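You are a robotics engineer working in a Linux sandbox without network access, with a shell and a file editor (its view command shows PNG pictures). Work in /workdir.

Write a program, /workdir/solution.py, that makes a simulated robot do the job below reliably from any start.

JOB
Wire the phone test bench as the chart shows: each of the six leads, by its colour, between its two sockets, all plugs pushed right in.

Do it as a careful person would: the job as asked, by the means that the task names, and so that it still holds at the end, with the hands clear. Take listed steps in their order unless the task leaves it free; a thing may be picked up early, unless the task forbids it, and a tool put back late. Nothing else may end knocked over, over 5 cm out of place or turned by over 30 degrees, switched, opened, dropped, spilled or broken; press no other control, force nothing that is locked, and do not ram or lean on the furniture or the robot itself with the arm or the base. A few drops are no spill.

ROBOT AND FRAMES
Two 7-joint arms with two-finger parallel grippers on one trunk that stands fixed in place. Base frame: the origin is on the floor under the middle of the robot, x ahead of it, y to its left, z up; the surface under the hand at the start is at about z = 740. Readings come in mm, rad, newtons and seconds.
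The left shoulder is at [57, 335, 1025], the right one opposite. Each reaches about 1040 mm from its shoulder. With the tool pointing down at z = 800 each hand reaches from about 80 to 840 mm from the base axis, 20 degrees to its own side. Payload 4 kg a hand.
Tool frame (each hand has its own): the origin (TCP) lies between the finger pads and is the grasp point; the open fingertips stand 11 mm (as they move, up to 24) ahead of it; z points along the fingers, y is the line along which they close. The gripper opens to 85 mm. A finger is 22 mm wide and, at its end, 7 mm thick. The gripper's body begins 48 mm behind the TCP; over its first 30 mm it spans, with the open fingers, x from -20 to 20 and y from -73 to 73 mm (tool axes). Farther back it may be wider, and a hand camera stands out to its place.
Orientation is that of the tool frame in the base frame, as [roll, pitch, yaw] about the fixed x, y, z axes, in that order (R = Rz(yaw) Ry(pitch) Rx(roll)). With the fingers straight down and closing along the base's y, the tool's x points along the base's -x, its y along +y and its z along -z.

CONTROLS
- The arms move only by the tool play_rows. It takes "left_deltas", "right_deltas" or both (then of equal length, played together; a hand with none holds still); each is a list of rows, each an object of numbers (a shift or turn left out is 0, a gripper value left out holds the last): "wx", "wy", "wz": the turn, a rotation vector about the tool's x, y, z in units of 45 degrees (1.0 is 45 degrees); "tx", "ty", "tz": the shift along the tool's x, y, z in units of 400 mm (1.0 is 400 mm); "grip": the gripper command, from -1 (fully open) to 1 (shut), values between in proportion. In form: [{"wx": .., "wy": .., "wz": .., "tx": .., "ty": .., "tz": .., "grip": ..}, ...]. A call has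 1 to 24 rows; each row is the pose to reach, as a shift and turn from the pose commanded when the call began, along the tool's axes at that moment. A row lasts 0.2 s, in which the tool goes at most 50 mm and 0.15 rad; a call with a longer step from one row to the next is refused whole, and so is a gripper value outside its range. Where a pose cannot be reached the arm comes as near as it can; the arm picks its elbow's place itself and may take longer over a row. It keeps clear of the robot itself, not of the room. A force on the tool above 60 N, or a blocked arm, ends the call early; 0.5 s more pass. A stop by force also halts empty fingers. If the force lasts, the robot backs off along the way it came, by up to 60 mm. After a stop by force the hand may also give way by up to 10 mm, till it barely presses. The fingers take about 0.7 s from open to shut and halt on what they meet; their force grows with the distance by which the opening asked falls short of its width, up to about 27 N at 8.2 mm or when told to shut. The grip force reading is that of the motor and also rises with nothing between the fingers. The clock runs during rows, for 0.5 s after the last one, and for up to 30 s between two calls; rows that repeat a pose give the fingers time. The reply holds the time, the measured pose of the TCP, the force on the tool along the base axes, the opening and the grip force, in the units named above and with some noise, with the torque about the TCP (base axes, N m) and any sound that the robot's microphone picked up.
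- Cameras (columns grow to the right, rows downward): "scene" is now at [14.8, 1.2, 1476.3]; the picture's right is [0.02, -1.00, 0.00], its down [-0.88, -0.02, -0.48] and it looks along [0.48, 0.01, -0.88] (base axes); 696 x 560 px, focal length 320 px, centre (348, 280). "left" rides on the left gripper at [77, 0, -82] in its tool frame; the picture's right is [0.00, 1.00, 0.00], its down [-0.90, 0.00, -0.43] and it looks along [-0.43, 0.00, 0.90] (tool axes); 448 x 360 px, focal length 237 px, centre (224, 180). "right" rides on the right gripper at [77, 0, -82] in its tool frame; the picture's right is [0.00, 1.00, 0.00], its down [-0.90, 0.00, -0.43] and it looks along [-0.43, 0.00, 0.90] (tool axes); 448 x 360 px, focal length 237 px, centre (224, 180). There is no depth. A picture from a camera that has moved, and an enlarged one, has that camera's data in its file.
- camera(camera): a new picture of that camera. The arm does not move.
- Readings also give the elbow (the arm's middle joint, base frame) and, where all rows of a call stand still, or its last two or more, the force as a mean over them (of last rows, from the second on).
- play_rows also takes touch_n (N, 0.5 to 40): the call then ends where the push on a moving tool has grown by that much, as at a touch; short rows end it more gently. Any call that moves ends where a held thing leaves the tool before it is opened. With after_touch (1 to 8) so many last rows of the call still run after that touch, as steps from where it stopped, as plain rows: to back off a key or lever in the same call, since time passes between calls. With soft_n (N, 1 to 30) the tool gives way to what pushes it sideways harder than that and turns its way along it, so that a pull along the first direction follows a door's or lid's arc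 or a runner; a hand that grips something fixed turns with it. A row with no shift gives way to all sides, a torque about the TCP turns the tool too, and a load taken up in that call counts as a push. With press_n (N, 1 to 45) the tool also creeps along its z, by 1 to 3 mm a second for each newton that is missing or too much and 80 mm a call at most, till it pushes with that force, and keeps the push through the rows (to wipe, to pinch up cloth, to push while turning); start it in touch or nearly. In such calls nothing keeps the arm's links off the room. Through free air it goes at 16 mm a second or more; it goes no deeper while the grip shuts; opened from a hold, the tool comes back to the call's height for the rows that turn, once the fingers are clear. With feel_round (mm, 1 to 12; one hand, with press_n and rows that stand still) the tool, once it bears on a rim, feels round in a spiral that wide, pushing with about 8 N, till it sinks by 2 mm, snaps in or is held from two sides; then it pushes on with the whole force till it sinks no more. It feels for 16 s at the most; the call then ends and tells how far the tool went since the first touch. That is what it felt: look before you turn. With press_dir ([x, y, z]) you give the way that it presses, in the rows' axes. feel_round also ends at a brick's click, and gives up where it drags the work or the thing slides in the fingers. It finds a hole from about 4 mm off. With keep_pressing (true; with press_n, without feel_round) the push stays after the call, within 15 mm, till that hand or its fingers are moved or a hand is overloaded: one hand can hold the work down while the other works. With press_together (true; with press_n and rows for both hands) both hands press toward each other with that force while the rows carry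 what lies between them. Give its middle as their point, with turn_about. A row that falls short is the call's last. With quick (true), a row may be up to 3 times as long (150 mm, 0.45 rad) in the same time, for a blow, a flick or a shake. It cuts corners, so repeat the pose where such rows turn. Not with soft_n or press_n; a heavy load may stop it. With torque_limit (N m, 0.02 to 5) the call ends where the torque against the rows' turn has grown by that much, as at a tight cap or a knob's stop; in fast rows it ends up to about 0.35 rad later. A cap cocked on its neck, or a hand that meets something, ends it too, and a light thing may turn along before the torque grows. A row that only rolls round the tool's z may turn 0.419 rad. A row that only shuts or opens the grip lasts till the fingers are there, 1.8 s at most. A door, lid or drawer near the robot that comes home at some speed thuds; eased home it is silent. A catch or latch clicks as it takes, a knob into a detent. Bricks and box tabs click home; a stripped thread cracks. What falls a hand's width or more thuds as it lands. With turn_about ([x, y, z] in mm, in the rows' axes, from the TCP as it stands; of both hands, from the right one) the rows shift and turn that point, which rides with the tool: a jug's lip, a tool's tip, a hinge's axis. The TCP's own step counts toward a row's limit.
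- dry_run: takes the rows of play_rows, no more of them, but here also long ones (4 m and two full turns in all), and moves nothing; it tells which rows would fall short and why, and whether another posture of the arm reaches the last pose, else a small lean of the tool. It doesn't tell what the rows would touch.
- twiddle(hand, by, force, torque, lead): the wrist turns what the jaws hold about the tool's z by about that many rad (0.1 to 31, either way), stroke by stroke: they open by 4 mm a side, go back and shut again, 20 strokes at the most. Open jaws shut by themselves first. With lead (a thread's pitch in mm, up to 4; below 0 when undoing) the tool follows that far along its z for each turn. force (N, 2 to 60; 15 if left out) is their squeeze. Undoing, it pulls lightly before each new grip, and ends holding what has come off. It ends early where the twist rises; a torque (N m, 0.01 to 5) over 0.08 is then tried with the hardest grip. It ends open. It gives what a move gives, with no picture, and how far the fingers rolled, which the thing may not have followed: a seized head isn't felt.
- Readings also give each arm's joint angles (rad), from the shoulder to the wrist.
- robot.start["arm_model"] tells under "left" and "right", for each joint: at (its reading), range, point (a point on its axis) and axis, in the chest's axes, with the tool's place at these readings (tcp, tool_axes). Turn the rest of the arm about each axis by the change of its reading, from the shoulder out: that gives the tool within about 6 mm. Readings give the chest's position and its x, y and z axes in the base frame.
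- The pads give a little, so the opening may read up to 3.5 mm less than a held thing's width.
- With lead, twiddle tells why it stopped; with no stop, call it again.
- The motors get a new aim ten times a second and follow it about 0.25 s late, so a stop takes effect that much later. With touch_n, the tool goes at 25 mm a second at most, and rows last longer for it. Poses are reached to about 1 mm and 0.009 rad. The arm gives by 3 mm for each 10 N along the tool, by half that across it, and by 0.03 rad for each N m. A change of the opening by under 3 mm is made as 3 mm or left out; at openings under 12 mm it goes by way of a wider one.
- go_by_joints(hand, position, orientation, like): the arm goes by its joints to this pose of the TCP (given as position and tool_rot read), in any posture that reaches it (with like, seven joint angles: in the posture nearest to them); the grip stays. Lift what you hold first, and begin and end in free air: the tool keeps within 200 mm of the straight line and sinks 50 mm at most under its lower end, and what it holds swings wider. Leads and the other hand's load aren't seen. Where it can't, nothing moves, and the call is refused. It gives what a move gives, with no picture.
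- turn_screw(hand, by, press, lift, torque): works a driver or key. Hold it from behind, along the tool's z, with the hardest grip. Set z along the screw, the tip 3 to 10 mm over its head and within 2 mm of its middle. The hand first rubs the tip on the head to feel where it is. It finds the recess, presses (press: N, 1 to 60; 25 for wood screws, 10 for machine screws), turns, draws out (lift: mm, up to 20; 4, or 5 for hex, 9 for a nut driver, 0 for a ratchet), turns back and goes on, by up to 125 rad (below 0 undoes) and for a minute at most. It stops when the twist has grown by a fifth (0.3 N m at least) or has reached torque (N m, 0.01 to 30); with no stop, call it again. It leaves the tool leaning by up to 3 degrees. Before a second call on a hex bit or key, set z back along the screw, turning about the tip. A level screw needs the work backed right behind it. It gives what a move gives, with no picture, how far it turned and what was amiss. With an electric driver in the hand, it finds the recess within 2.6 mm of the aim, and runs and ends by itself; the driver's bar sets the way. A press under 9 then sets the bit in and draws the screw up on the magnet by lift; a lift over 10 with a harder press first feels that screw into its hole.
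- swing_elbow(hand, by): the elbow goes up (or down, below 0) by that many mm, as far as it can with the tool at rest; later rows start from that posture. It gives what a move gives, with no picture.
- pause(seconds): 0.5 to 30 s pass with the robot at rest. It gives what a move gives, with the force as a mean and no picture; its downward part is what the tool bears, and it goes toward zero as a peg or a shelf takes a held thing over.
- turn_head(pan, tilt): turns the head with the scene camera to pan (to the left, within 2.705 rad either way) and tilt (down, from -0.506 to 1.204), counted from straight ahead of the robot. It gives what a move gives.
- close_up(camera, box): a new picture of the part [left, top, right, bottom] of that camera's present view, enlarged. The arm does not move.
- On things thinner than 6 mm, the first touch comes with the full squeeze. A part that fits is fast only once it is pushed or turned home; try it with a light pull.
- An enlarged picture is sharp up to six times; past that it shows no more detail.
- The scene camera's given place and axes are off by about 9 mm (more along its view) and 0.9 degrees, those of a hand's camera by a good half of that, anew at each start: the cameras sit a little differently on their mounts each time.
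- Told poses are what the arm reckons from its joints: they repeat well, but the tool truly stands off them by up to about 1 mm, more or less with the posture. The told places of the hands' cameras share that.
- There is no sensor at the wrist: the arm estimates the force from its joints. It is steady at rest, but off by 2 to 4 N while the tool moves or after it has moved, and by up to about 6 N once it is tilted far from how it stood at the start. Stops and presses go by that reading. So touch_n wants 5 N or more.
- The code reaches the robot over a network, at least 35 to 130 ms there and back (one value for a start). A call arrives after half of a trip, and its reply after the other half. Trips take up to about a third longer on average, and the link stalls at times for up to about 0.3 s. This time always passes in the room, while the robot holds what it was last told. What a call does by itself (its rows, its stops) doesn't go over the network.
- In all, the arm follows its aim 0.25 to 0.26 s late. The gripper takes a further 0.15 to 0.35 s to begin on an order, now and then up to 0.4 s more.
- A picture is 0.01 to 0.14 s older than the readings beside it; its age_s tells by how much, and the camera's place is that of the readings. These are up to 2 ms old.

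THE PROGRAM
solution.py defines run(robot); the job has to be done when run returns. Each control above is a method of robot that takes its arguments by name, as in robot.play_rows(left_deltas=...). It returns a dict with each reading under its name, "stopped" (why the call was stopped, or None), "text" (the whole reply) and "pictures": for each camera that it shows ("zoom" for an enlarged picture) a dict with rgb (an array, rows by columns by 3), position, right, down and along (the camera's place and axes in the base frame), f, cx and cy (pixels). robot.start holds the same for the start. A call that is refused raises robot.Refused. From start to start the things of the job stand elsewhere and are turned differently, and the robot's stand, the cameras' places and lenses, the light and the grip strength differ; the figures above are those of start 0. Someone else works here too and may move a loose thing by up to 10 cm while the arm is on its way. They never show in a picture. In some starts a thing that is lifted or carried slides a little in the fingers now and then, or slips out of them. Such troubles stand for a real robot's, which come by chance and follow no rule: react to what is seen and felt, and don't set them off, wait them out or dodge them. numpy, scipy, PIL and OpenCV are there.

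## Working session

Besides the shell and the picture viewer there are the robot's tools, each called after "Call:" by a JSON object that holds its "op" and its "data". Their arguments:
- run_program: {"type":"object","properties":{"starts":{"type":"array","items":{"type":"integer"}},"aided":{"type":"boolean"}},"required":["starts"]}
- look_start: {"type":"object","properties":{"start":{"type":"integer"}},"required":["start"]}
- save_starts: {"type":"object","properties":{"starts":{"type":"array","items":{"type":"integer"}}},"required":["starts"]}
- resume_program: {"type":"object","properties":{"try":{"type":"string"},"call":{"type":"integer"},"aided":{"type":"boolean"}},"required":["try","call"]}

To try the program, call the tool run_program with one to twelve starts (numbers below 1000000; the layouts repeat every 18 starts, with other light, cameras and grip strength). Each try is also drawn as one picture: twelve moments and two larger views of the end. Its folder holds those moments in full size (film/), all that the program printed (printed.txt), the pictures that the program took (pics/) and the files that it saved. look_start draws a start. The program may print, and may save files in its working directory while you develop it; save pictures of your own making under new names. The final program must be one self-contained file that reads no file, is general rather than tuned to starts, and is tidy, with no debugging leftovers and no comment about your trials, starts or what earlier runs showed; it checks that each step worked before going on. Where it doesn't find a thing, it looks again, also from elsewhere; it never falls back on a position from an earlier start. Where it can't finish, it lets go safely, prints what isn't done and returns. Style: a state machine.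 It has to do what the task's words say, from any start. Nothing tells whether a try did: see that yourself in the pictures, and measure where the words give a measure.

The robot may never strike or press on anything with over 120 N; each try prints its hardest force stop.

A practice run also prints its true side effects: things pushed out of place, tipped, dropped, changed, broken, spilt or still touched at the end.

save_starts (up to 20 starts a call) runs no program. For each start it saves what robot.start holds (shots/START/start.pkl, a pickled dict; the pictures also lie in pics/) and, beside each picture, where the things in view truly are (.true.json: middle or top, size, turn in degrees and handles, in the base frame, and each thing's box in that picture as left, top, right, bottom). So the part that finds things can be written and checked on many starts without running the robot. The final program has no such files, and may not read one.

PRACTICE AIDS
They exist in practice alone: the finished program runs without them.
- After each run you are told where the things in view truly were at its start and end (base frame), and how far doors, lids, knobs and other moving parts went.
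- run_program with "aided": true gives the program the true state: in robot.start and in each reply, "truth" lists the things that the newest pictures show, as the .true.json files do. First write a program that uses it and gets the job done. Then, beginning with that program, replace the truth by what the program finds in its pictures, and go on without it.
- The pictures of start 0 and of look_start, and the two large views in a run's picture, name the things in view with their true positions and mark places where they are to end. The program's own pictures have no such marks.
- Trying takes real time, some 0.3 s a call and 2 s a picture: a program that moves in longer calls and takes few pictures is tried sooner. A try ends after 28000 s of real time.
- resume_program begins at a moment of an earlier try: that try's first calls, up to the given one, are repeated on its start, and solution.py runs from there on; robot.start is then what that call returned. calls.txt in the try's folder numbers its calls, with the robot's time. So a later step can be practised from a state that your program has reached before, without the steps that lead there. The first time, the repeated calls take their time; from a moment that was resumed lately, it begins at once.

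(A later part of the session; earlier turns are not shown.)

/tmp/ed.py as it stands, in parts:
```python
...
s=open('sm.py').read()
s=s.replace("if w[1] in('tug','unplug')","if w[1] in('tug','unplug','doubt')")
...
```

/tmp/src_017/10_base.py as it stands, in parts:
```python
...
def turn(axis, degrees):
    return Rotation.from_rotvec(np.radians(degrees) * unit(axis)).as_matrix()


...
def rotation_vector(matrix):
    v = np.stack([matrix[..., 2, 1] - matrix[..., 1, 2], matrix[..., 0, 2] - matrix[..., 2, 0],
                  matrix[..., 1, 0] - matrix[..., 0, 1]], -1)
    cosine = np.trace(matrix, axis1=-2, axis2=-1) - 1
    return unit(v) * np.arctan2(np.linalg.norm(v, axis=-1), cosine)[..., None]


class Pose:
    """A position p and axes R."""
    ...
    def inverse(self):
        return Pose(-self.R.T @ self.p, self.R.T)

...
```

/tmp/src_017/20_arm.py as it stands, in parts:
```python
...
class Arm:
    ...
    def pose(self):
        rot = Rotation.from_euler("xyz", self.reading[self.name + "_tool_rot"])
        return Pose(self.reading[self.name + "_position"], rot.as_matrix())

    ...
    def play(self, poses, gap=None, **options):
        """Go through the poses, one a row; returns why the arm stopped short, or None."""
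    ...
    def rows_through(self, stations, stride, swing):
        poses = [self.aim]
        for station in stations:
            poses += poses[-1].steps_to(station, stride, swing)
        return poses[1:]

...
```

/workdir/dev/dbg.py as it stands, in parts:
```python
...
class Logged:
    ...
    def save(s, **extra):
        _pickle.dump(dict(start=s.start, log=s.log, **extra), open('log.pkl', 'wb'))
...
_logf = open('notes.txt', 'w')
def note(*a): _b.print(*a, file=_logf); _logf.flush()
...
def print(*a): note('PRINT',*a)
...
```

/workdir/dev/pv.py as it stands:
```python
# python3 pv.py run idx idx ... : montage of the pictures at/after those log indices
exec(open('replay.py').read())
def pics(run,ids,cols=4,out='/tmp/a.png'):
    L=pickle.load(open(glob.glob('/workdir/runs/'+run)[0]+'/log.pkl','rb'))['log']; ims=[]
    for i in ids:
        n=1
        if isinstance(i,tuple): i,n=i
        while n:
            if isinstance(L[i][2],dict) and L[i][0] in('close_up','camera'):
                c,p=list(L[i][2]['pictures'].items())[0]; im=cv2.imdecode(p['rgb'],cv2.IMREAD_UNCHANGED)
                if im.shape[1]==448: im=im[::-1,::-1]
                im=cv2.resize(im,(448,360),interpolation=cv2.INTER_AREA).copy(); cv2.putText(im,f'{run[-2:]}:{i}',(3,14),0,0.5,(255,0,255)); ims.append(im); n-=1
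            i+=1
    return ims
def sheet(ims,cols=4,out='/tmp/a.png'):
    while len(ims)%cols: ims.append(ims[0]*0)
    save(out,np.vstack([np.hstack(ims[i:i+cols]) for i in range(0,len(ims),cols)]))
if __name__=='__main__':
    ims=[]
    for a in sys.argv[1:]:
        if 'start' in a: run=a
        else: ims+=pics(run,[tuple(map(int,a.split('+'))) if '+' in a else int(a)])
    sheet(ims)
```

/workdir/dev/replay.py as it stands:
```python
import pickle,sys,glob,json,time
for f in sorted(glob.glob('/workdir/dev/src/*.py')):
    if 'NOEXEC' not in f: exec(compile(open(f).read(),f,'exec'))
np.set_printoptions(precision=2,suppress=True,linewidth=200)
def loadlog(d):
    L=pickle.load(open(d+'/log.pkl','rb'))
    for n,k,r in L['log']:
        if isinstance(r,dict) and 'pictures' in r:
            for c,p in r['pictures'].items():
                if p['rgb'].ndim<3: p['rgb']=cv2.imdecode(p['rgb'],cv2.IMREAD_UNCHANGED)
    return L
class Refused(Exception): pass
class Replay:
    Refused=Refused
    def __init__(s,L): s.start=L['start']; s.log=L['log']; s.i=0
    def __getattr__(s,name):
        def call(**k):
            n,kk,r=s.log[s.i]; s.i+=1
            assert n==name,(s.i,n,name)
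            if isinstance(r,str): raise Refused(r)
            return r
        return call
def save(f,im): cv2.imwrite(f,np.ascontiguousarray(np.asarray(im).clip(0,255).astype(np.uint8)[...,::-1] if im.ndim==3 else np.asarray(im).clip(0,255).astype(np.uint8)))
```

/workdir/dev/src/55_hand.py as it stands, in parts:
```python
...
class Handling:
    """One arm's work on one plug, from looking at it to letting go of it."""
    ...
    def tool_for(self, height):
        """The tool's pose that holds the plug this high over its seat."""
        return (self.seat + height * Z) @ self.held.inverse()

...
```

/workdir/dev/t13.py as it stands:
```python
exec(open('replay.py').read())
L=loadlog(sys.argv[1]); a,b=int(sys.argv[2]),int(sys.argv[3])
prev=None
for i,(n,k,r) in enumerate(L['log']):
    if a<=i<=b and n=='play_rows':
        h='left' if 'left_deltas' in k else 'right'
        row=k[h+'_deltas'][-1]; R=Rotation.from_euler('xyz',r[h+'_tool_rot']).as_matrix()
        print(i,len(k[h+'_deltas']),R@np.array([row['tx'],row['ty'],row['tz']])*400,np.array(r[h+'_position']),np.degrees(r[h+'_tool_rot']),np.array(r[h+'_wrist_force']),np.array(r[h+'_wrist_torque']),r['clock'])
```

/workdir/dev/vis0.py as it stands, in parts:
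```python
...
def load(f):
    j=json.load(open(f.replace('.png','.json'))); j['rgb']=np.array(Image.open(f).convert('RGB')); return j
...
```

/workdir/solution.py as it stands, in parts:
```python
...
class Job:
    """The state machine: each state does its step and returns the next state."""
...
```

View /workdir/runs/017_start20/film.png

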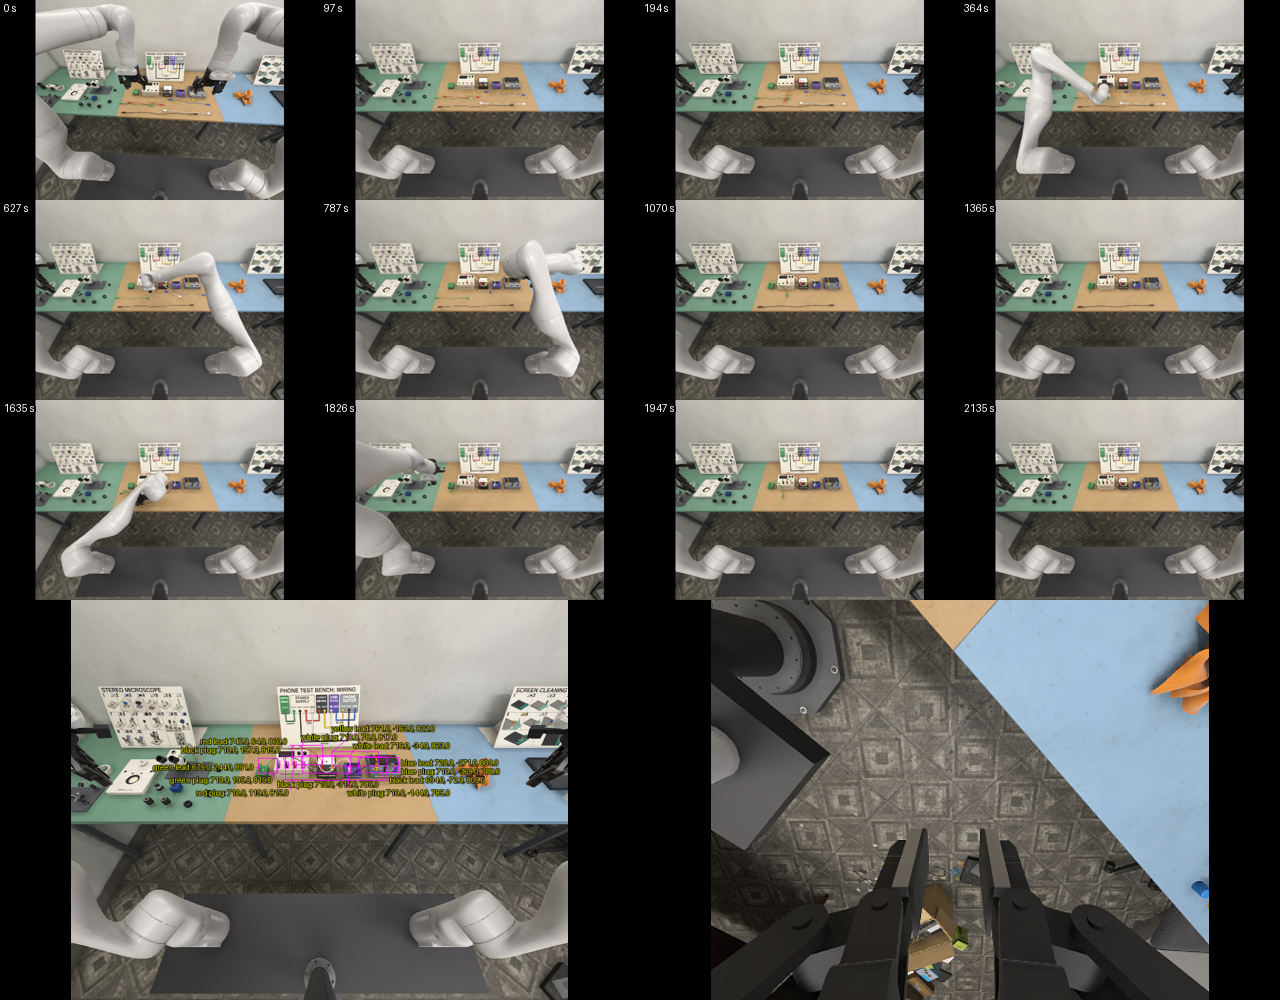

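```bash
cd /workdir/dev; awk '/== black supply minus/,0' ../runs/017_start18/notes.txt | grep -v seated | cut -c1-150; python3 pv.py 017_start18 583+7 017_start20 498+8 834+7
```

```text
== black supply minus right 45 1.4 [-195.58  269.29    5.5 ] 110 floor 0.8 call 581 1063.0
  fine [-197.12  267.04    6.44] [-0.    0.51  0.86] 0.6 moved [-1.54 -2.24  0.94] flat 6.354280518872542 0.59
  grip 45 1.4 12.7 [ 0.61 -0.67 -0.  ] 0.52 None [ 5.92  0.   32.83]
  hold [ 1.74  0.26 -0.01  0.   -0.   -0.  ] 0.24 12.7 [-0.8  1.1 -2.1]
  hold [ 0.03  1.08  0.02 -0.02 -0.02 -0.21] 0.63 12.7 [-2.6  0.3  0.3]
  socket [-0.69 -0.02 -0.  ] 0.97
  rim 0.58 [-3.4 -0.3  5.8]
  poke 4.0 3.83 [-3.7 -0.4  2.8]
  poke 6.5 4.54 [-2.6 -0.1  4.5]
  found 0 0.0 -0.0
  push 1.0 [-6.47 -0.13 -0.48] [-1.6 -2.7  8. ] False
  push -0.5 [-6.49 -0.12 -0.41] [-2.1 -3.3 10.6] False
  push -2.0 [-6.53 -0.11 -0.46] [-2.4 -3.7 11.8] False
  push -3.5 [-6.49 -0.08 -0.55] [-2.5 -2.6 14. ] False
  push -5.0 [-6.43 -0.18 -0.61] [-2.9 -2.9 15.3] False
  push -6.5 [-6.4  -0.31 -0.73] [-3.4 -3.6 17.5] False
  push -8.0 [-6.32 -0.33 -0.76] [-2.4 -3.4 18.6] False
  push -9.5 [-6.06 -0.53 -0.92] [-2.6 -3.9 19.7] False
  push -11.0 [-5.22 -0.32 -1.41] [-2.2 -2.9 20.9] False
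  push -12.5 [-4.52 -0.52 -1.61] [-2.5 -2.8 21.4] False
  push -14.0 [-4.06 -0.38 -1.76] [-3.  -3.2 22.2] False
  push -15.5 [-3.26 -0.35 -1.67] [-3.  -3.8 23.6] False
  push -17.0 [-2.7  -0.01 -1.62] [-2.3 -4.  24.4] False
  push -18.5 [-1.44 -0.11 -2.08] [-2.6 -4.6 25. ] False
  push -20.0 [-0.47 -0.12 -2.04] [-2.3 -3.4 25.7] False
  push -21.5 [ 0.83  0.18 -1.94] [-2.8 -3.2 26.6] False
  push -23.0 [ 1.93  0.09 -1.64] [-2.7 -3.2 26.3] False
PRINT    stopped 624 play_rows stopped in row 2 (right hand): the force on the tool passed its limit at 60 N (the readings are from after the stop); t
  push -24.5 [ 5.66  0.12 -0.84] [ 0.8 -0.1  0.9] True
  withdraw [-0.71  0.    0.71] None [-1.4  0.7 -0.3]
PRINT All twelve plugs are in.
END 12 1141.3 2026 cpu 48
```

View /tmp/a.png

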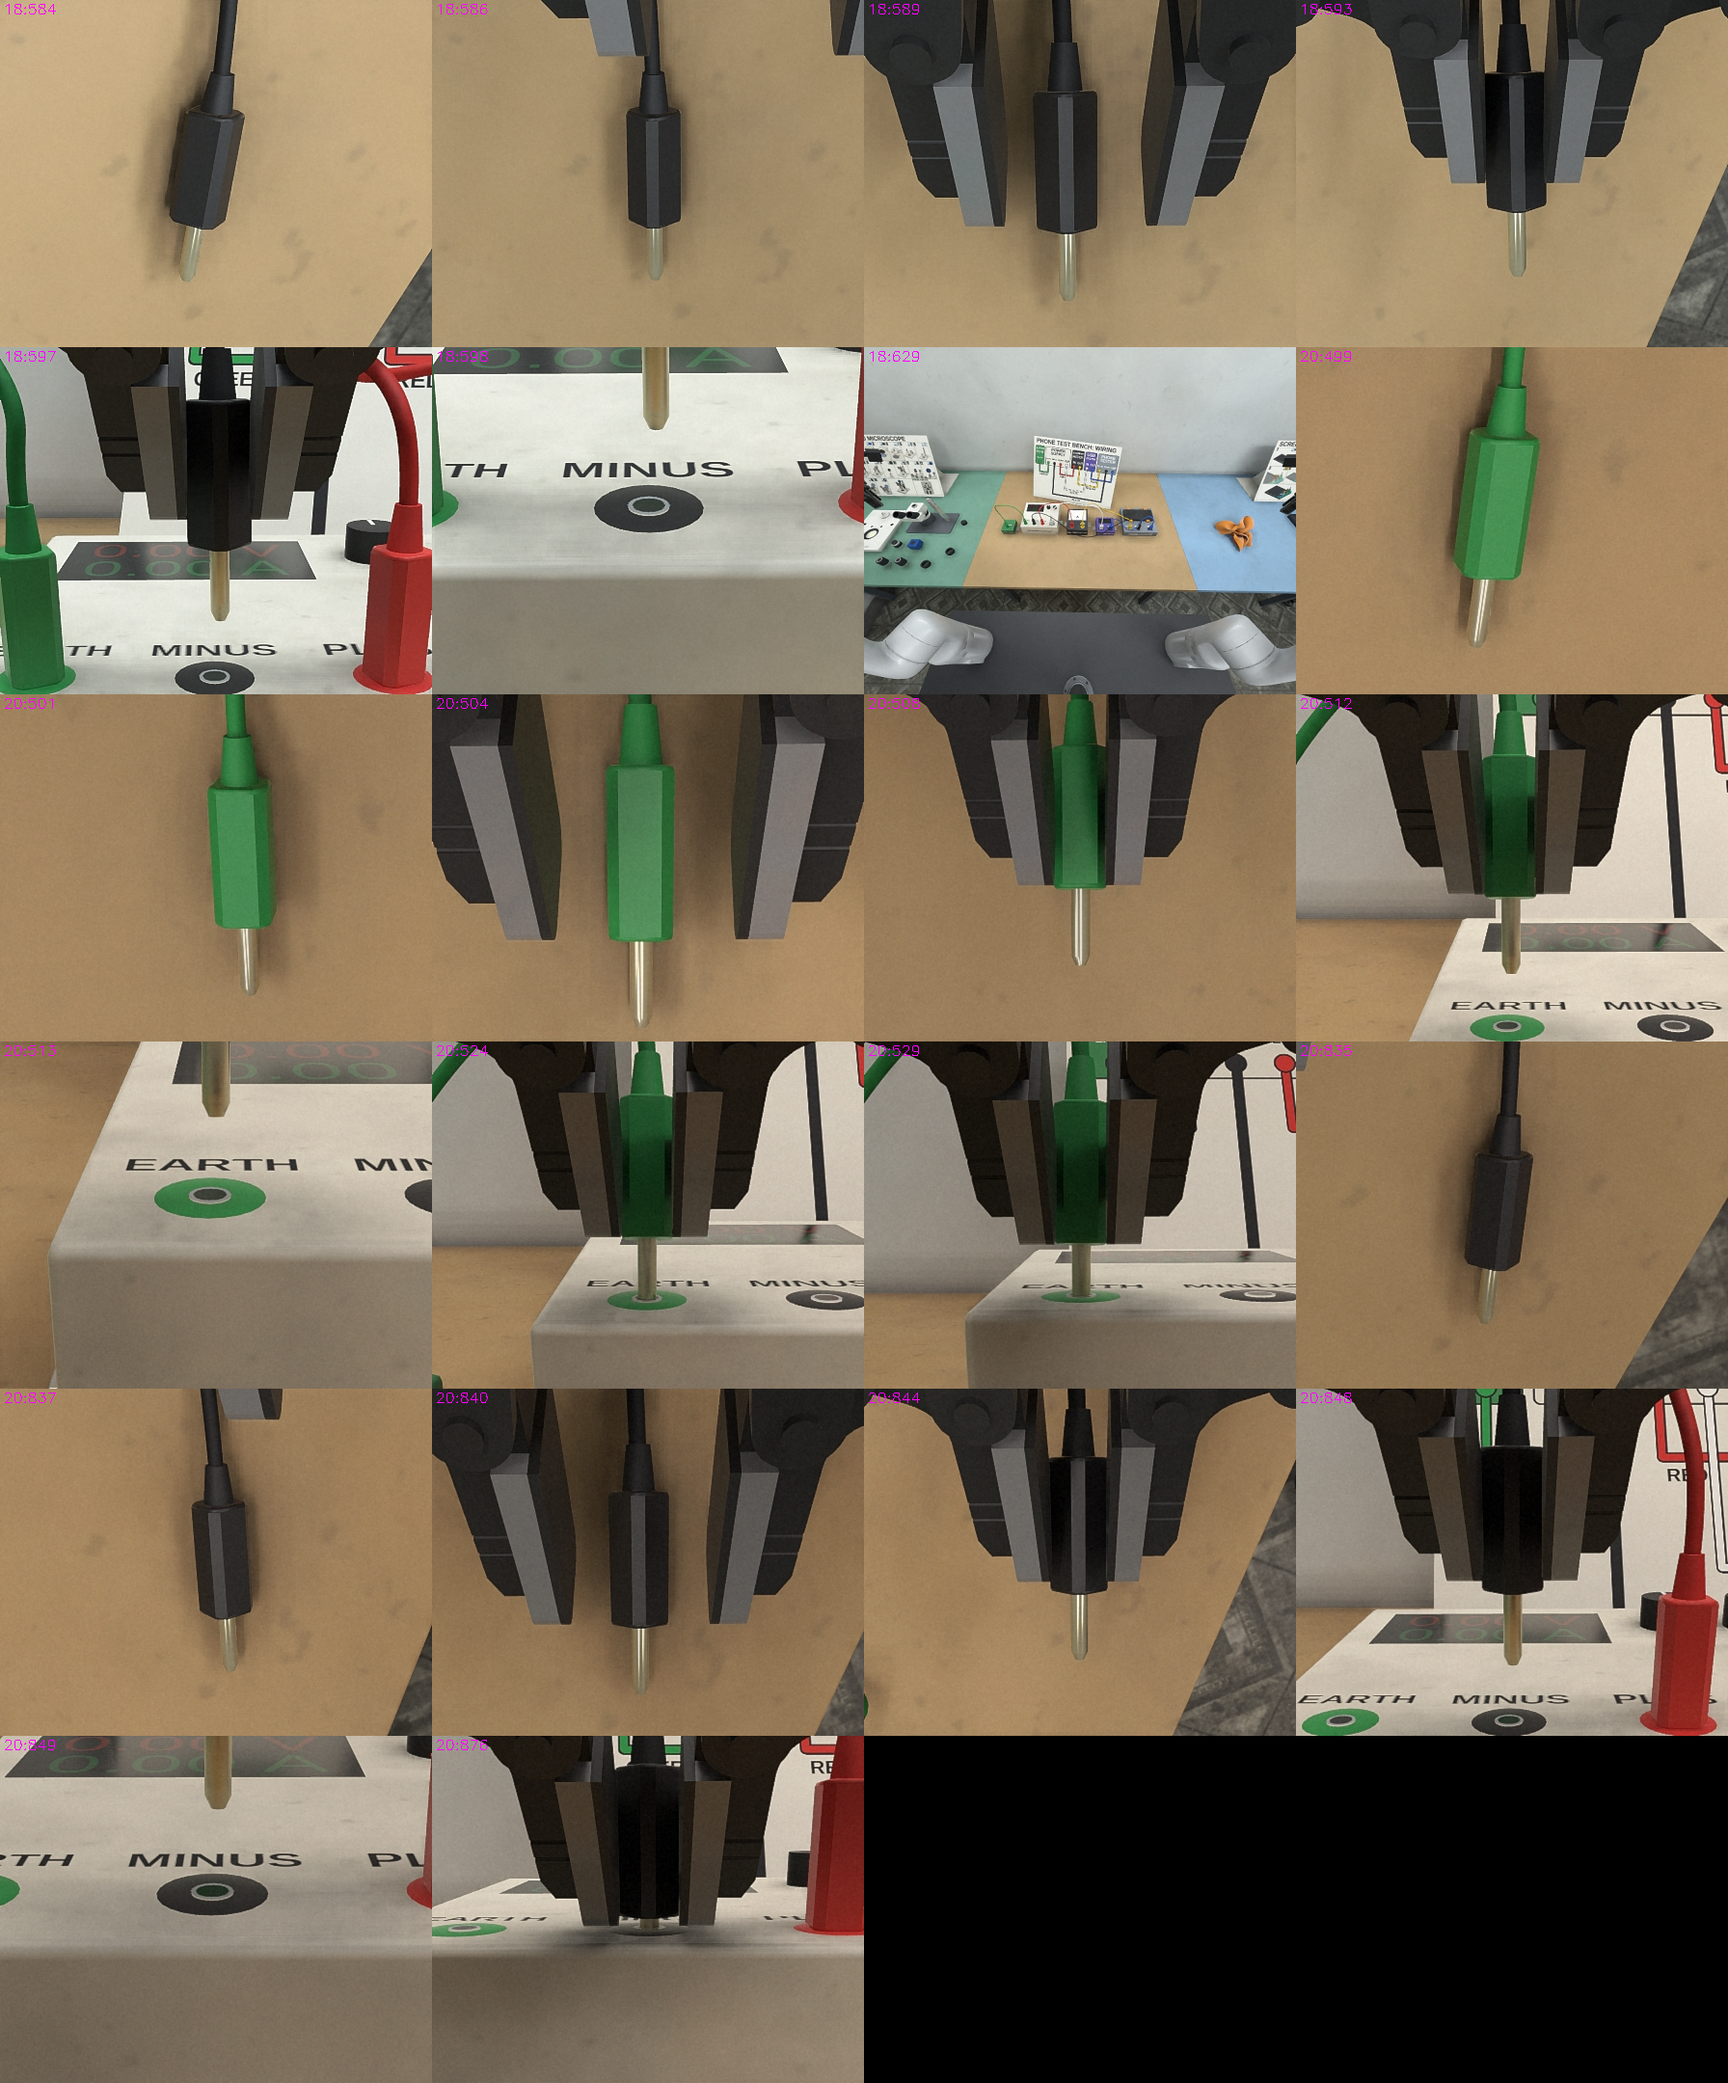

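```bash
cd /workdir/dev; cat > t30.py <<'E'
import sys,glob,re,numpy as np
rows=[]
for d in sorted(sum([glob.glob(f'/workdir/runs/{a}*') for a in sys.argv[1:]],[])):
    cur=None
    for l in open(d+'/notes.txt'):
        w=l.split(); v=[float(x) for x in re.findall(r'-?\d+\.?\d*',l)]
        if l.startswith('=='):
            cur=dict(id=d[-11:].replace('_start',':').strip('/')+' '+w[1][:3]+' '+w[2][:3]+'.'+w[3][:3]+' '+(w[4][0]+w[5] if w[1]!='unplug' else ''),P=[],done=False,off=None,tilt=0,z=None,pi=0,slide=0); rows.append(cur)
        elif cur is None or cur['done']: continue
        elif l.startswith('  fine'): cur['z']=v[2]; cur['pi']=v[3]
        elif l.startswith('  hold'):
            if cur['P']: cur['done']=True
            else: cur['gap']=v[7]; cur['slide']+=v[0]; cur['F']=v[8:11]
        elif l.startswith('  rim'): cur['rim']=v[0]
        elif l.startswith('  found'): cur['off']=v[2]
        elif l.startswith('  tilt') and not cur['P']: cur['tilt']=v[0]
        elif l.startswith('  push'): cur['P'].append(v+[w[-1]=='True'])
rows=[r for r in rows if r['P'] and r['id'].split()[1] not in('whi','blu') and r['id'].split()[2][:3] not in ('whi','blu')]
def peak(r): return max([p[6] for p in r['P'] if not p[7]]+[0])
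rows.sort(key=peak)
print('n',len(rows),'rolled',sum(r['gap']>12 for r in rows))
for lo,hi in ((0,14),(14,16),(16,18)):
    R=[r for r in rows if lo<peak(r)<=hi]; print(lo,hi,len(R),'rolled',sum(r['gap']>12 for r in R),'off',np.round(np.mean([r['off'] for r in R if r['off'] is not None]),1),'drift',np.round(np.mean([[p for p in r['P'] if not p[7]][-1][2:6] for r in R],0),1))
for r in rows:
    if peak(r)>18:
        p=[p for p in r['P'] if p[6]<17.5 and not p[7]][-1]
        print(r['id'].ljust(24),'gap',r['gap'],'z',r['z'],'pi',r['pi'],'slide',round(r['slide'],1),'rim',r['rim'],'off',r['off'],'tilt',r['tilt'],'peak',peak(r),'at17',p[1:6],r['P'][-1][7])
E
python3 t30.py 016 017
```

```text
n 91 rolled 19
0 14 9 rolled 2 off -1.1 drift [ 0.1 -0.1 -2.6  0.3]
14 16 32 rolled 2 off -1.4 drift [-0.  -0.2 -2.7 -0.3]
16 18 29 rolled 5 off -1.3 drift [ 0.  -0.4 -2.9  0.1]
017:20 gre sup.ear l45   gap 10.9 z 5.55 pi 0.0 slide -1.8 rim 0.86 off -1.1 tilt 0 peak 18.1 at17 [-11.54, -0.04, -3.17, 1.0, 2.6] False
017:19 yel met.out r45   gap 11.2 z 5.53 pi -0.03 slide 1.0 rim 1.24 off 0.2 tilt 0 peak 18.2 at17 [-4.08, -0.05, -0.61, -2.9, -2.7] True
016:13 gre sup.ear l45   gap 11.1 z 5.79 pi -0.0 slide -1.9 rim 2.43 off None tilt -1.9 peak 18.5 at17 [-4.58, 0.23, -0.45, -3.7, -0.2] True
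017:18 red met.in l37    gap 11.1 z 6.27 pi -0.01 slide 0.5 rim 0.22 off 0.9 tilt 0 peak 18.8 at17 [-3.94, 0.29, -0.98, -2.6, 0.2] True
017:20 bla sup.min l37   gap 11.2 z 5.37 pi -0.01 slide 0.5 rim 0.06 off -1.7 tilt 0 peak 18.9 at17 [-4.38, 0.01, -0.05, -3.4, 1.7] True
016:3 bla pho.min r45    gap 11.2 z 5.3 pi 0.01 slide 0.5 rim 0.52 off None tilt 0 peak 19.3 at17 [-4.67, -0.09, -0.74, -3.5, -1.3] True
017:27 bla sup.min r45   gap 12.8 z 6.46 pi 0.01 slide 1.4 rim -0.7 off -0.7 tilt 0 peak 19.3 at17 [-4.35, -0.08, -0.93, -2.6, -2.1] True
017:27 red met.in l45    gap 12.8 z 7.38 pi 0.02 slide 1.0 rim 0.05 off -0.6 tilt 0 peak 19.9 at17 [-4.11, 0.7, -1.24, -3.4, 2.1] True
017:22 bla pho.min r45   gap 10.7 z 5.16 pi 0.01 slide -0.3 rim -0.52 off -2.8 tilt -2.9 peak 20.1 at17 [-6.43, 0.06, -0.32, -2.1, -0.5] True
016:3 gre ear.poi l45    gap 11.2 z 5.57 pi -0.03 slide 0.1 rim -0.1 off None tilt 0 peak 20.2 at17 [-4.48, -0.35, -0.74, -4.2, 1.1] True
017:20 unp gre.cal       gap 10.9 z None pi 0 slide -0.1 rim 3.68 off -0.3 tilt 0 peak 20.6 at17 [-1.65, -0.09, -1.48, -3.3, 0.3] False
017:26 bla pho.min l45   gap 12.7 z 6.46 pi -0.01 slide 0.8 rim 0.57 off -1.0 tilt 0 peak 20.8 at17 [-5.31, 0.31, 0.04, -2.9, 2.5] True
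016:5 bla pho.min r45    gap 12.8 z 5.99 pi -0.02 slide 0.8 rim 0.26 off None tilt 0 peak 22.5 at17 [-7.26, -0.07, 0.28, -5.4, -5.5] True
017:20 unp gre.cal       gap 12.9 z None pi 0 slide -1.7 rim 2.22 off -1.1 tilt 0 peak 25.2 at17 [-6.71, 0.05, 0.12, -5.8, 0.1] True
017:20 yel pho.plu r37   gap 12.9 z 5.84 pi -0.01 slide -0.1 rim -0.59 off -1.1 tilt 0 peak 25.5 at17 [-4.6, -0.35, -0.96, -2.3, -0.3] True
017:18 bla sup.min r45   gap 12.7 z 6.44 pi -0.0 slide 1.8 rim 0.58 off -0.0 tilt 0 peak 26.6 at17 [-6.43, -0.18, -0.61, -2.9, -2.9] True
016:3 red met.in l37     gap 12.9 z 10.31 pi -0.02 slide 0.8 rim -0.31 off None tilt 0 peak 26.9 at17 [-4.97, 0.54, -0.73, -2.9, 3.3] True
017:26 yel met.out r45   gap 10.8 z 6.18 pi 0.0 slide 1.8 rim 0.29 off -1.2 tilt 0 peak 27.5 at17 [-6.63, -0.09, -0.11, -3.2, -2.5] True
017:20 unp gre.cal       gap 12.9 z None pi 0 slide 0.1 rim 1.29 off -3.2 tilt -3.7 peak 27.6 at17 [-6.84, -0.08, -0.36, -0.9, 0.1] True
017:20 bla sup.min l45   gap 12.9 z 6.72 pi -0.02 slide 0.1 rim 0.31 off 0.0 tilt 0 peak 28.2 at17 [-5.04, 0.36, -1.5, -4.3, 2.0] False
016:13 yel met.out r45   gap 11.1 z 6.11 pi -0.17 slide 0.6 rim 0.57 off None tilt 0 peak 29.2 at17 [-6.9, -0.0, -0.49, -4.7, -2.6] True
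```

```bash
cd /workdir/dev; cat > hy.py <<'E'
# hybrid resume: replay an earlier try's log with its own source, then go on live with the present source (+ EXTRA)
import glob as _glob, gc as _gc
class Hybrid(Logged):
    def __init__(s, robot):
        Logged.__init__(s, robot); s.old=_pickle.load(open(f'/workdir/runs/{RUN}/log.pkl','rb')); now=robot.start['clock']
        clocks=[abs(r['clock']-now) if isinstance(r,dict) and 'clock' in r else 1e9 for _,_,r in s.old['log']]
        s.n=N if N else int(np.argmin(clocks))+1; s.start=s.old['start']; s.live=False
    def switch(s):
        s.live=True; g=globals(); old={k:v for k,v in g.items() if isinstance(v,type) and k in('Job','Arm','Handling','Planner','Table','Bench','Room','Cameras','Chain')}
        keep=g['run']; exec(''.join(open(f).read() for f in sorted(_glob.glob('/workdir/dev/src/*.py'))),g); g['run']=keep
        for o in _gc.get_objects():
            for k,c in old.items():
                if type(o) is c: o.__class__=g[k]
        _logf.seek(0); _logf.truncate(); note('LIVE from',s.n); exec(EXTRA,g)
    def __getattr__(s, name):
        def call(**k):
            if len(s.log)<s.n:
                nm,kk,r=s.old['log'][len(s.log)]; assert nm==name,(len(s.log),nm,name); s.log.append((nm,kk,r if isinstance(r,str) else {a:b for a,b in r.items() if a!='pictures'}))
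                if len(s.log)==s.n: s.switch()
                if isinstance(r,str): raise s.Refused(r)
                s.clock=r.get('clock',s.clock)
                return dict(r,pictures={c:dict(p,rgb=cv2.imdecode(p['rgb'],cv2.IMREAD_UNCHANGED)) for c,p in r.get('pictures',{}).items()})
            return Logged.__getattr__(s,name)(**k)
        return call
class Done(BaseException): pass
def run(robot):
    global JOB
    robot=Hybrid(robot); job=None
    try:
        JOB=job=Job(robot); job.run(job.survey); note('END',len(job.plugged),robot.clock)
    except Done: note('DONE')
    except Exception: note(_tb.format_exc())
    finally: robot.save(origin=job.bench.origin,error=job.cameras.error,yaw=job.bench.yaw,offsets=job.bench.offsets,gain=job.cameras.gain)
E
cat > hb.sh <<'E'
#!/bin/bash
# ./hb.sh RUN N extra.py : build a hybrid resume program (resume at call N)
cd /workdir/dev
{ cat /tmp/src_${1:0:3}/*.py dbg.py hy.py; echo "RUN='$1'; N=$2; EXTRA=open('/workdir/dev/$3').read()"; } > ../solution.py; python3 -m py_compile ../solution.py && echo built
E
chmod +x hb.sh; sed -n '598,612p' ../runs/017_start18/calls.txt; python3 t13.py ../runs/017_start18 598 610 | cut -c1-170
```

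```text
598 1096.1 s close_up
599 1096.3 s close_up
600 1097.3 s play_rows
601 1099.2 s play_rows
602 1101.0 s play_rows
603 1102.2 s play_rows
604 1103.4 s play_rows
605 1105.5 s play_rows
606 1106.9 s play_rows
607 1108.7 s play_rows
608 1109.8 s play_rows
609 1110.8 s play_rows
610 1111.8 s play_rows
611 1112.8 s play_rows
612 1113.9 s play_rows
599 2 [ 0.01 -2.96 -5.28] [492.  204.  858.5] [-179.91   44.86  179.91] [-2.3  1.9  1.5] [-0.18 -0.01 -0.27] 1097.3
600 6 [-0.   -0.01 -6.  ] [492.  204.1 852. ] [-179.91   44.86  179.91] [-2.1  1.   1.8] [-0.08 -0.02 -0.18] 1099.2
601 6 [ 0.03 -0.01 -5.  ] [492.  204.1 850.7] [-179.91   45.21  179.79] [-3.4 -0.3  5.8] [-0.08 -0.1  -0.23] 1101.0
602 3 [-0.01  0.01  6.08] [492.  203.9 853.6] [-179.91   44.92  179.91] [-2.4  0.5  0.1] [ 0.   -0.25 -0.22] 1102.2
603 3 [ 0.65  4.   -0.  ] [492.2 207.5 852.7] [-179.91   44.92  179.91] [-2.4 -0.9  0.5] [ 0.15 -0.21 -0.07] 1103.4
604 7 [-0.01 -0.02 -6.5 ] [491.5 208.1 847. ] [-179.79   44.81  179.91] [-3.7 -0.4  2.8] [ 0.01  0.13 -0.09] 1105.5
605 4 [-1.04  0.06 -2.5 ] [491.8 207.7 846.2] [-179.91   45.09  179.79] [-2.6 -0.1  4.5] [-0.02  0.02 -0.11] 1106.9
606 6 [ 0.53 -0.37 -8.5 ] [492.1 207.8 841.1] [-180.02   45.44  179.68] [-4.2 -2.4  8.3] [-0.06 -0.09 -0.09] 1108.7
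607 2 [ 0.02 -0.04 -1.5 ] [492.  207.8 841.1] [179.97  45.49 179.62] [-4.7 -3.  10.9] [-0.09 -0.09 -0.1 ] 1109.8
608 2 [ 0.02 -0.16 -1.5 ] [492.  207.8 841.1] [-180.02   45.61  179.62] [-5.  -3.4 12.1] [-0.08 -0.1  -0.11] 1110.8
609 2 [ 0.02 -0.24 -1.5 ] [492.  207.7 841. ] [179.79  45.78 179.51] [-5.1 -2.3 14.3] [-0.07 -0.16 -0.11] 1111.8
610 2 [ 0.03 -0.02 -1.5 ] [492.  207.8 840.9] [179.79  45.89 179.51] [-5.5 -2.6 15.6] [-0.08 -0.19 -0.11] 1112.8
```

```bash
cd /workdir/dev; cat > x1.py <<'E'
def push_home(self):
    arm=self.arm; pin=self.shape.pin; held=self.held; tip=Pose(pin*X,np.eye(3))
    def state(tag):
        d=self.seat.inverse()@arm.pose@held
        note(tag.ljust(12),d.p,np.degrees(rotation_vector(d.R)),arm.force-self.unloaded,np.array(arm.reading[arm.name+'_wrist_torque']),arm.snapped)
    def go(h,shift=(0,0,0),axis=X,deg=0):
        self.held=held@tip@Pose(np.zeros(3),turn(axis,deg))@tip.inverse()
        g=self.tool_for(h)+self.seat.R@np.array(shift,float); arm.play(arm.rows_through([g],1.5,0.03)+[g]*2); self.held=held
    tests=[('y+',dict(shift=(0,.8,0))),('y-',dict(shift=(0,-.8,0))),('z+',dict(shift=(0,0,.9))),('z-',dict(shift=(0,0,-.9))),('Y+',dict(axis=Y,deg=3)),('Y-',dict(axis=Y,deg=-3)),('Z+',dict(axis=Z,deg=2)),('Z-',dict(axis=Z,deg=-2)),('X+',dict(axis=X,deg=8))]
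    for tag,k in tests:
        go(9); arm.snapped=False
        go(1); go(-3); state('base')
        if arm.snapped or self.height<5: 
            if arm.snapped: go(9)
        if not arm.snapped: go(-3,**k); state('  '+tag)
    raise Done
Handling.push_home=push_home
E
./hb.sh 017_start18 606 x1.py
```

```text
built
```

Call:
{"op": "resume_program", "data": {"try": "017_start18", "call": 606}}

```text
start 18: the program ran to its end; ended at 1206 s after 36 calls; force stops 0; side effects: tb black lead a is still touched; picture: runs/018_start18/film.png
truly, at the start (base frame, mm): black lead middle [305.0, 22.0, 742.0]; black plug middle [310.0, 341.0, 745.0], turned -1.0 degrees; black plug middle [297.0, -298.0, 745.0], turned 179.0 degrees; green lead middle [342.0, 235.0, 743.0]; green plug middle [346.0, 384.0, 745.0], turned -2.0 degrees; green plug middle [335.0, 85.0, 745.0], turned 178.0 degrees; white lead middle [366.0, -236.0, 742.0]; white plug middle [355.0, -45.0, 744.0], turned 3.0 degrees; white plug middle [374.0, -428.0, 744.0], turned -177.0 degrees; red lead middle [442.0, 233.0, 744.0]; red plug middle [448.0, 386.0, 745.0], turned -19.0 degrees; red plug middle [484.0, 82.0, 746.0], turned -166.0 degrees; blue lead middle [393.0, -162.0, 742.0]; blue plug middle [390.0, 15.0, 744.0], turned 1.0 degrees; blue plug middle [394.0, -338.0, 744.0], turned -179.0 degrees; yellow lead middle [450.0, 78.0, 742.0]
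truly, at the end (base frame, mm): black lead middle [504.0, -23.0, 811.0]; black plug middle [513.0, 208.0, 825.0], turned 142.0 degrees; green lead middle [562.0, 298.0, 826.0]; green plug middle [505.0, 343.0, 776.0], turned 25.0 degrees; green plug middle [510.0, 245.0, 815.0], turned 115.0 degrees; white lead middle [489.0, -56.0, 795.0]; white plug middle [472.0, -168.0, 744.0], turned -174.0 degrees; white plug middle [510.0, -94.0, 785.0], turned 89.0 degrees; red lead middle [567.0, 115.0, 822.0]; red plug middle [510.0, 169.0, 815.0], turned 115.0 degrees; red plug middle [519.0, 18.0, 792.0], turned 114.0 degrees; blue lead middle [521.0, -228.0, 806.0]; blue plug middle [510.0, -136.0, 785.0], turned 90.0 degrees; yellow lead middle [555.0, -105.0, 836.0]; yellow plug middle [510.0, -9.0, 797.0], turned 89.0 degrees; yellow plug middle [510.0, -223.0, 785.0], turned 90.0 degrees
```

```bash
cd /workdir/dev; cat ../runs/018_start18/notes.txt | cut -c1-150
```

```text
LIVE from 606
  poke 6.5 4.54 [-2.6 -0.1  4.5]
  found 0 0.0 -0.0
base         [-12.3   -0.8   -5.08] [ 0.16  1.55 -0.53] [ 2.9 -2.1 19.7] [-0.06 -0.25 -0.15] False
  y+         [-11.96  -0.4   -4.62] [ 0.11  1.44 -0.7 ] [ 2.6 -1.2 19.4] [-0.02 -0.21 -0.17] False
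base         [-11.76  -0.69  -3.02] [ 0.28  1.44 -0.42] [ 2.2 -1.9 17.3] [-0.01 -0.2  -0.19] False
  y-         [-11.26  -1.23  -4.51] [ 0.36  1.43 -0.34] [ 2.  -3.4 17.4] [ 0.02 -0.29 -0.14] False
base         [-11.04  -0.76  -2.89] [ 0.25  1.38 -0.34] [ 1.3 -2.6 16.9] [ 0.02 -0.17 -0.16] False
  z+         [-10.86  -0.79  -2.62] [ 0.28  1.44 -0.42] [ 2.4 -2.2 16.6] [ 0.04 -0.22 -0.16] False
base         [-5.09 -0.08 -0.71] [ 0.17  0.63 -0.14] [-0.4 -3.5 12.4] [ 0.03  0.04 -0.05] False
  z-         [-4.85 -0.15 -1.05] [ 0.13  0.52 -0.06] [-1.4 -4.1 11.5] [ 0.04  0.04 -0.03] False
base         [-5.43 -0.42 -1.36] [ 0.25  0.75 -0.06] [-0.7 -3.  12.6] [-0.12  0.   -0.16] False
  Y+         [-5.08 -0.28 -1.94] [ 0.08 -2.18 -0.07] [-1.8 -3.3 11.4] [-0.19 -0.29 -0.21] False
base         [-5.23 -0.05 -1.37] [ 0.09  0.75 -0.22] [-1.4 -1.2 11.5] [-0.32 -0.25 -0.32] False
  Y-         [-1.07 -0.13 -0.24] [-0.01  3.44 -0.14] [0.1 0.8 6.4] [-0.24 -0.14 -0.26] False
base         [-5.29 -0.02 -1.41] [ 0.05  0.63 -0.14] [-2.  -1.9 12.7] [-0.34 -0.11 -0.27] False
  Z+         [-4.66 -0.   -1.5 ] [ 0.23  0.61 -1.95] [-0.2 -1.1 10.8] [-0.17 -0.29 -0.18] False
base         [-4.85 -0.12 -1.25] [ 0.05  0.52 -0.14] [-1.4 -2.9 10.6] [-0.3  -0.13 -0.09] False
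  Z-         [-4.74 -0.36 -1.18] [0.3  0.6  1.75] [-0.6 -3.2 10.1] [-0.15 -0.12 -0.03] False
base         [-5.39 -0.1  -1.91] [-0.03  0.63 -0.22] [-1.3 -3.4 12.4] [-0.25 -0.09 -0.08] False
  X+         [-4.89 -0.55 -1.91] [-7.92  0.63 -0.07] [0.4 1.6 9.6] [-0.35 -0.3  -0.27] False
DONE
```

```bash
cd /workdir/dev; ls; wc -l src/*; cat build.sh; diff -r src /tmp/src_017 && echo same
```

```text
an1.py
ba0.py
build.sh
cal0.pkl
dbg.py
e1.py
e2.py
e3.py
e4.py
e5.py
e6.py
e7.py
ep.py
film.py
hb.sh
hy.py
kin0.py
lib0.py
lib1.py
mont.py
pv.py
replay.py
res.py
setup.py
sm.py
src
sub.py
survey.pkl
t1.py
t10.py
t11.py
t12.py
t13.py
t14.py
t15.py
t16.py
t17.py
t18.py
t2.py
t20.py
t21.py
t22.py
t23.py
t24.py
t25.py
t26.py
t27.py
t28.py
t29.py
t3.py
t30.py
t4.py
t5.py
t6.py
t7.py
t8.py
t9.py
vis0.py
x1.py
  215 src/10_base.py
  305 src/20_arm.py
  183 src/30_bench.py
  149 src/40_plugs.py
  149 src/45_table.py
  168 src/50_plan.py
  342 src/55_hand.py
  254 src/60_job.py
 1765 total
#!/bin/bash
cd /workdir/dev
if [ "$1" = final ]; then cat src/*.py | grep -v '#DBG' > ../solution.py; else cat src/*.py dbg.py $1 > ../solution.py; fi
python3 -m py_compile ../solution.py && echo built
same
```

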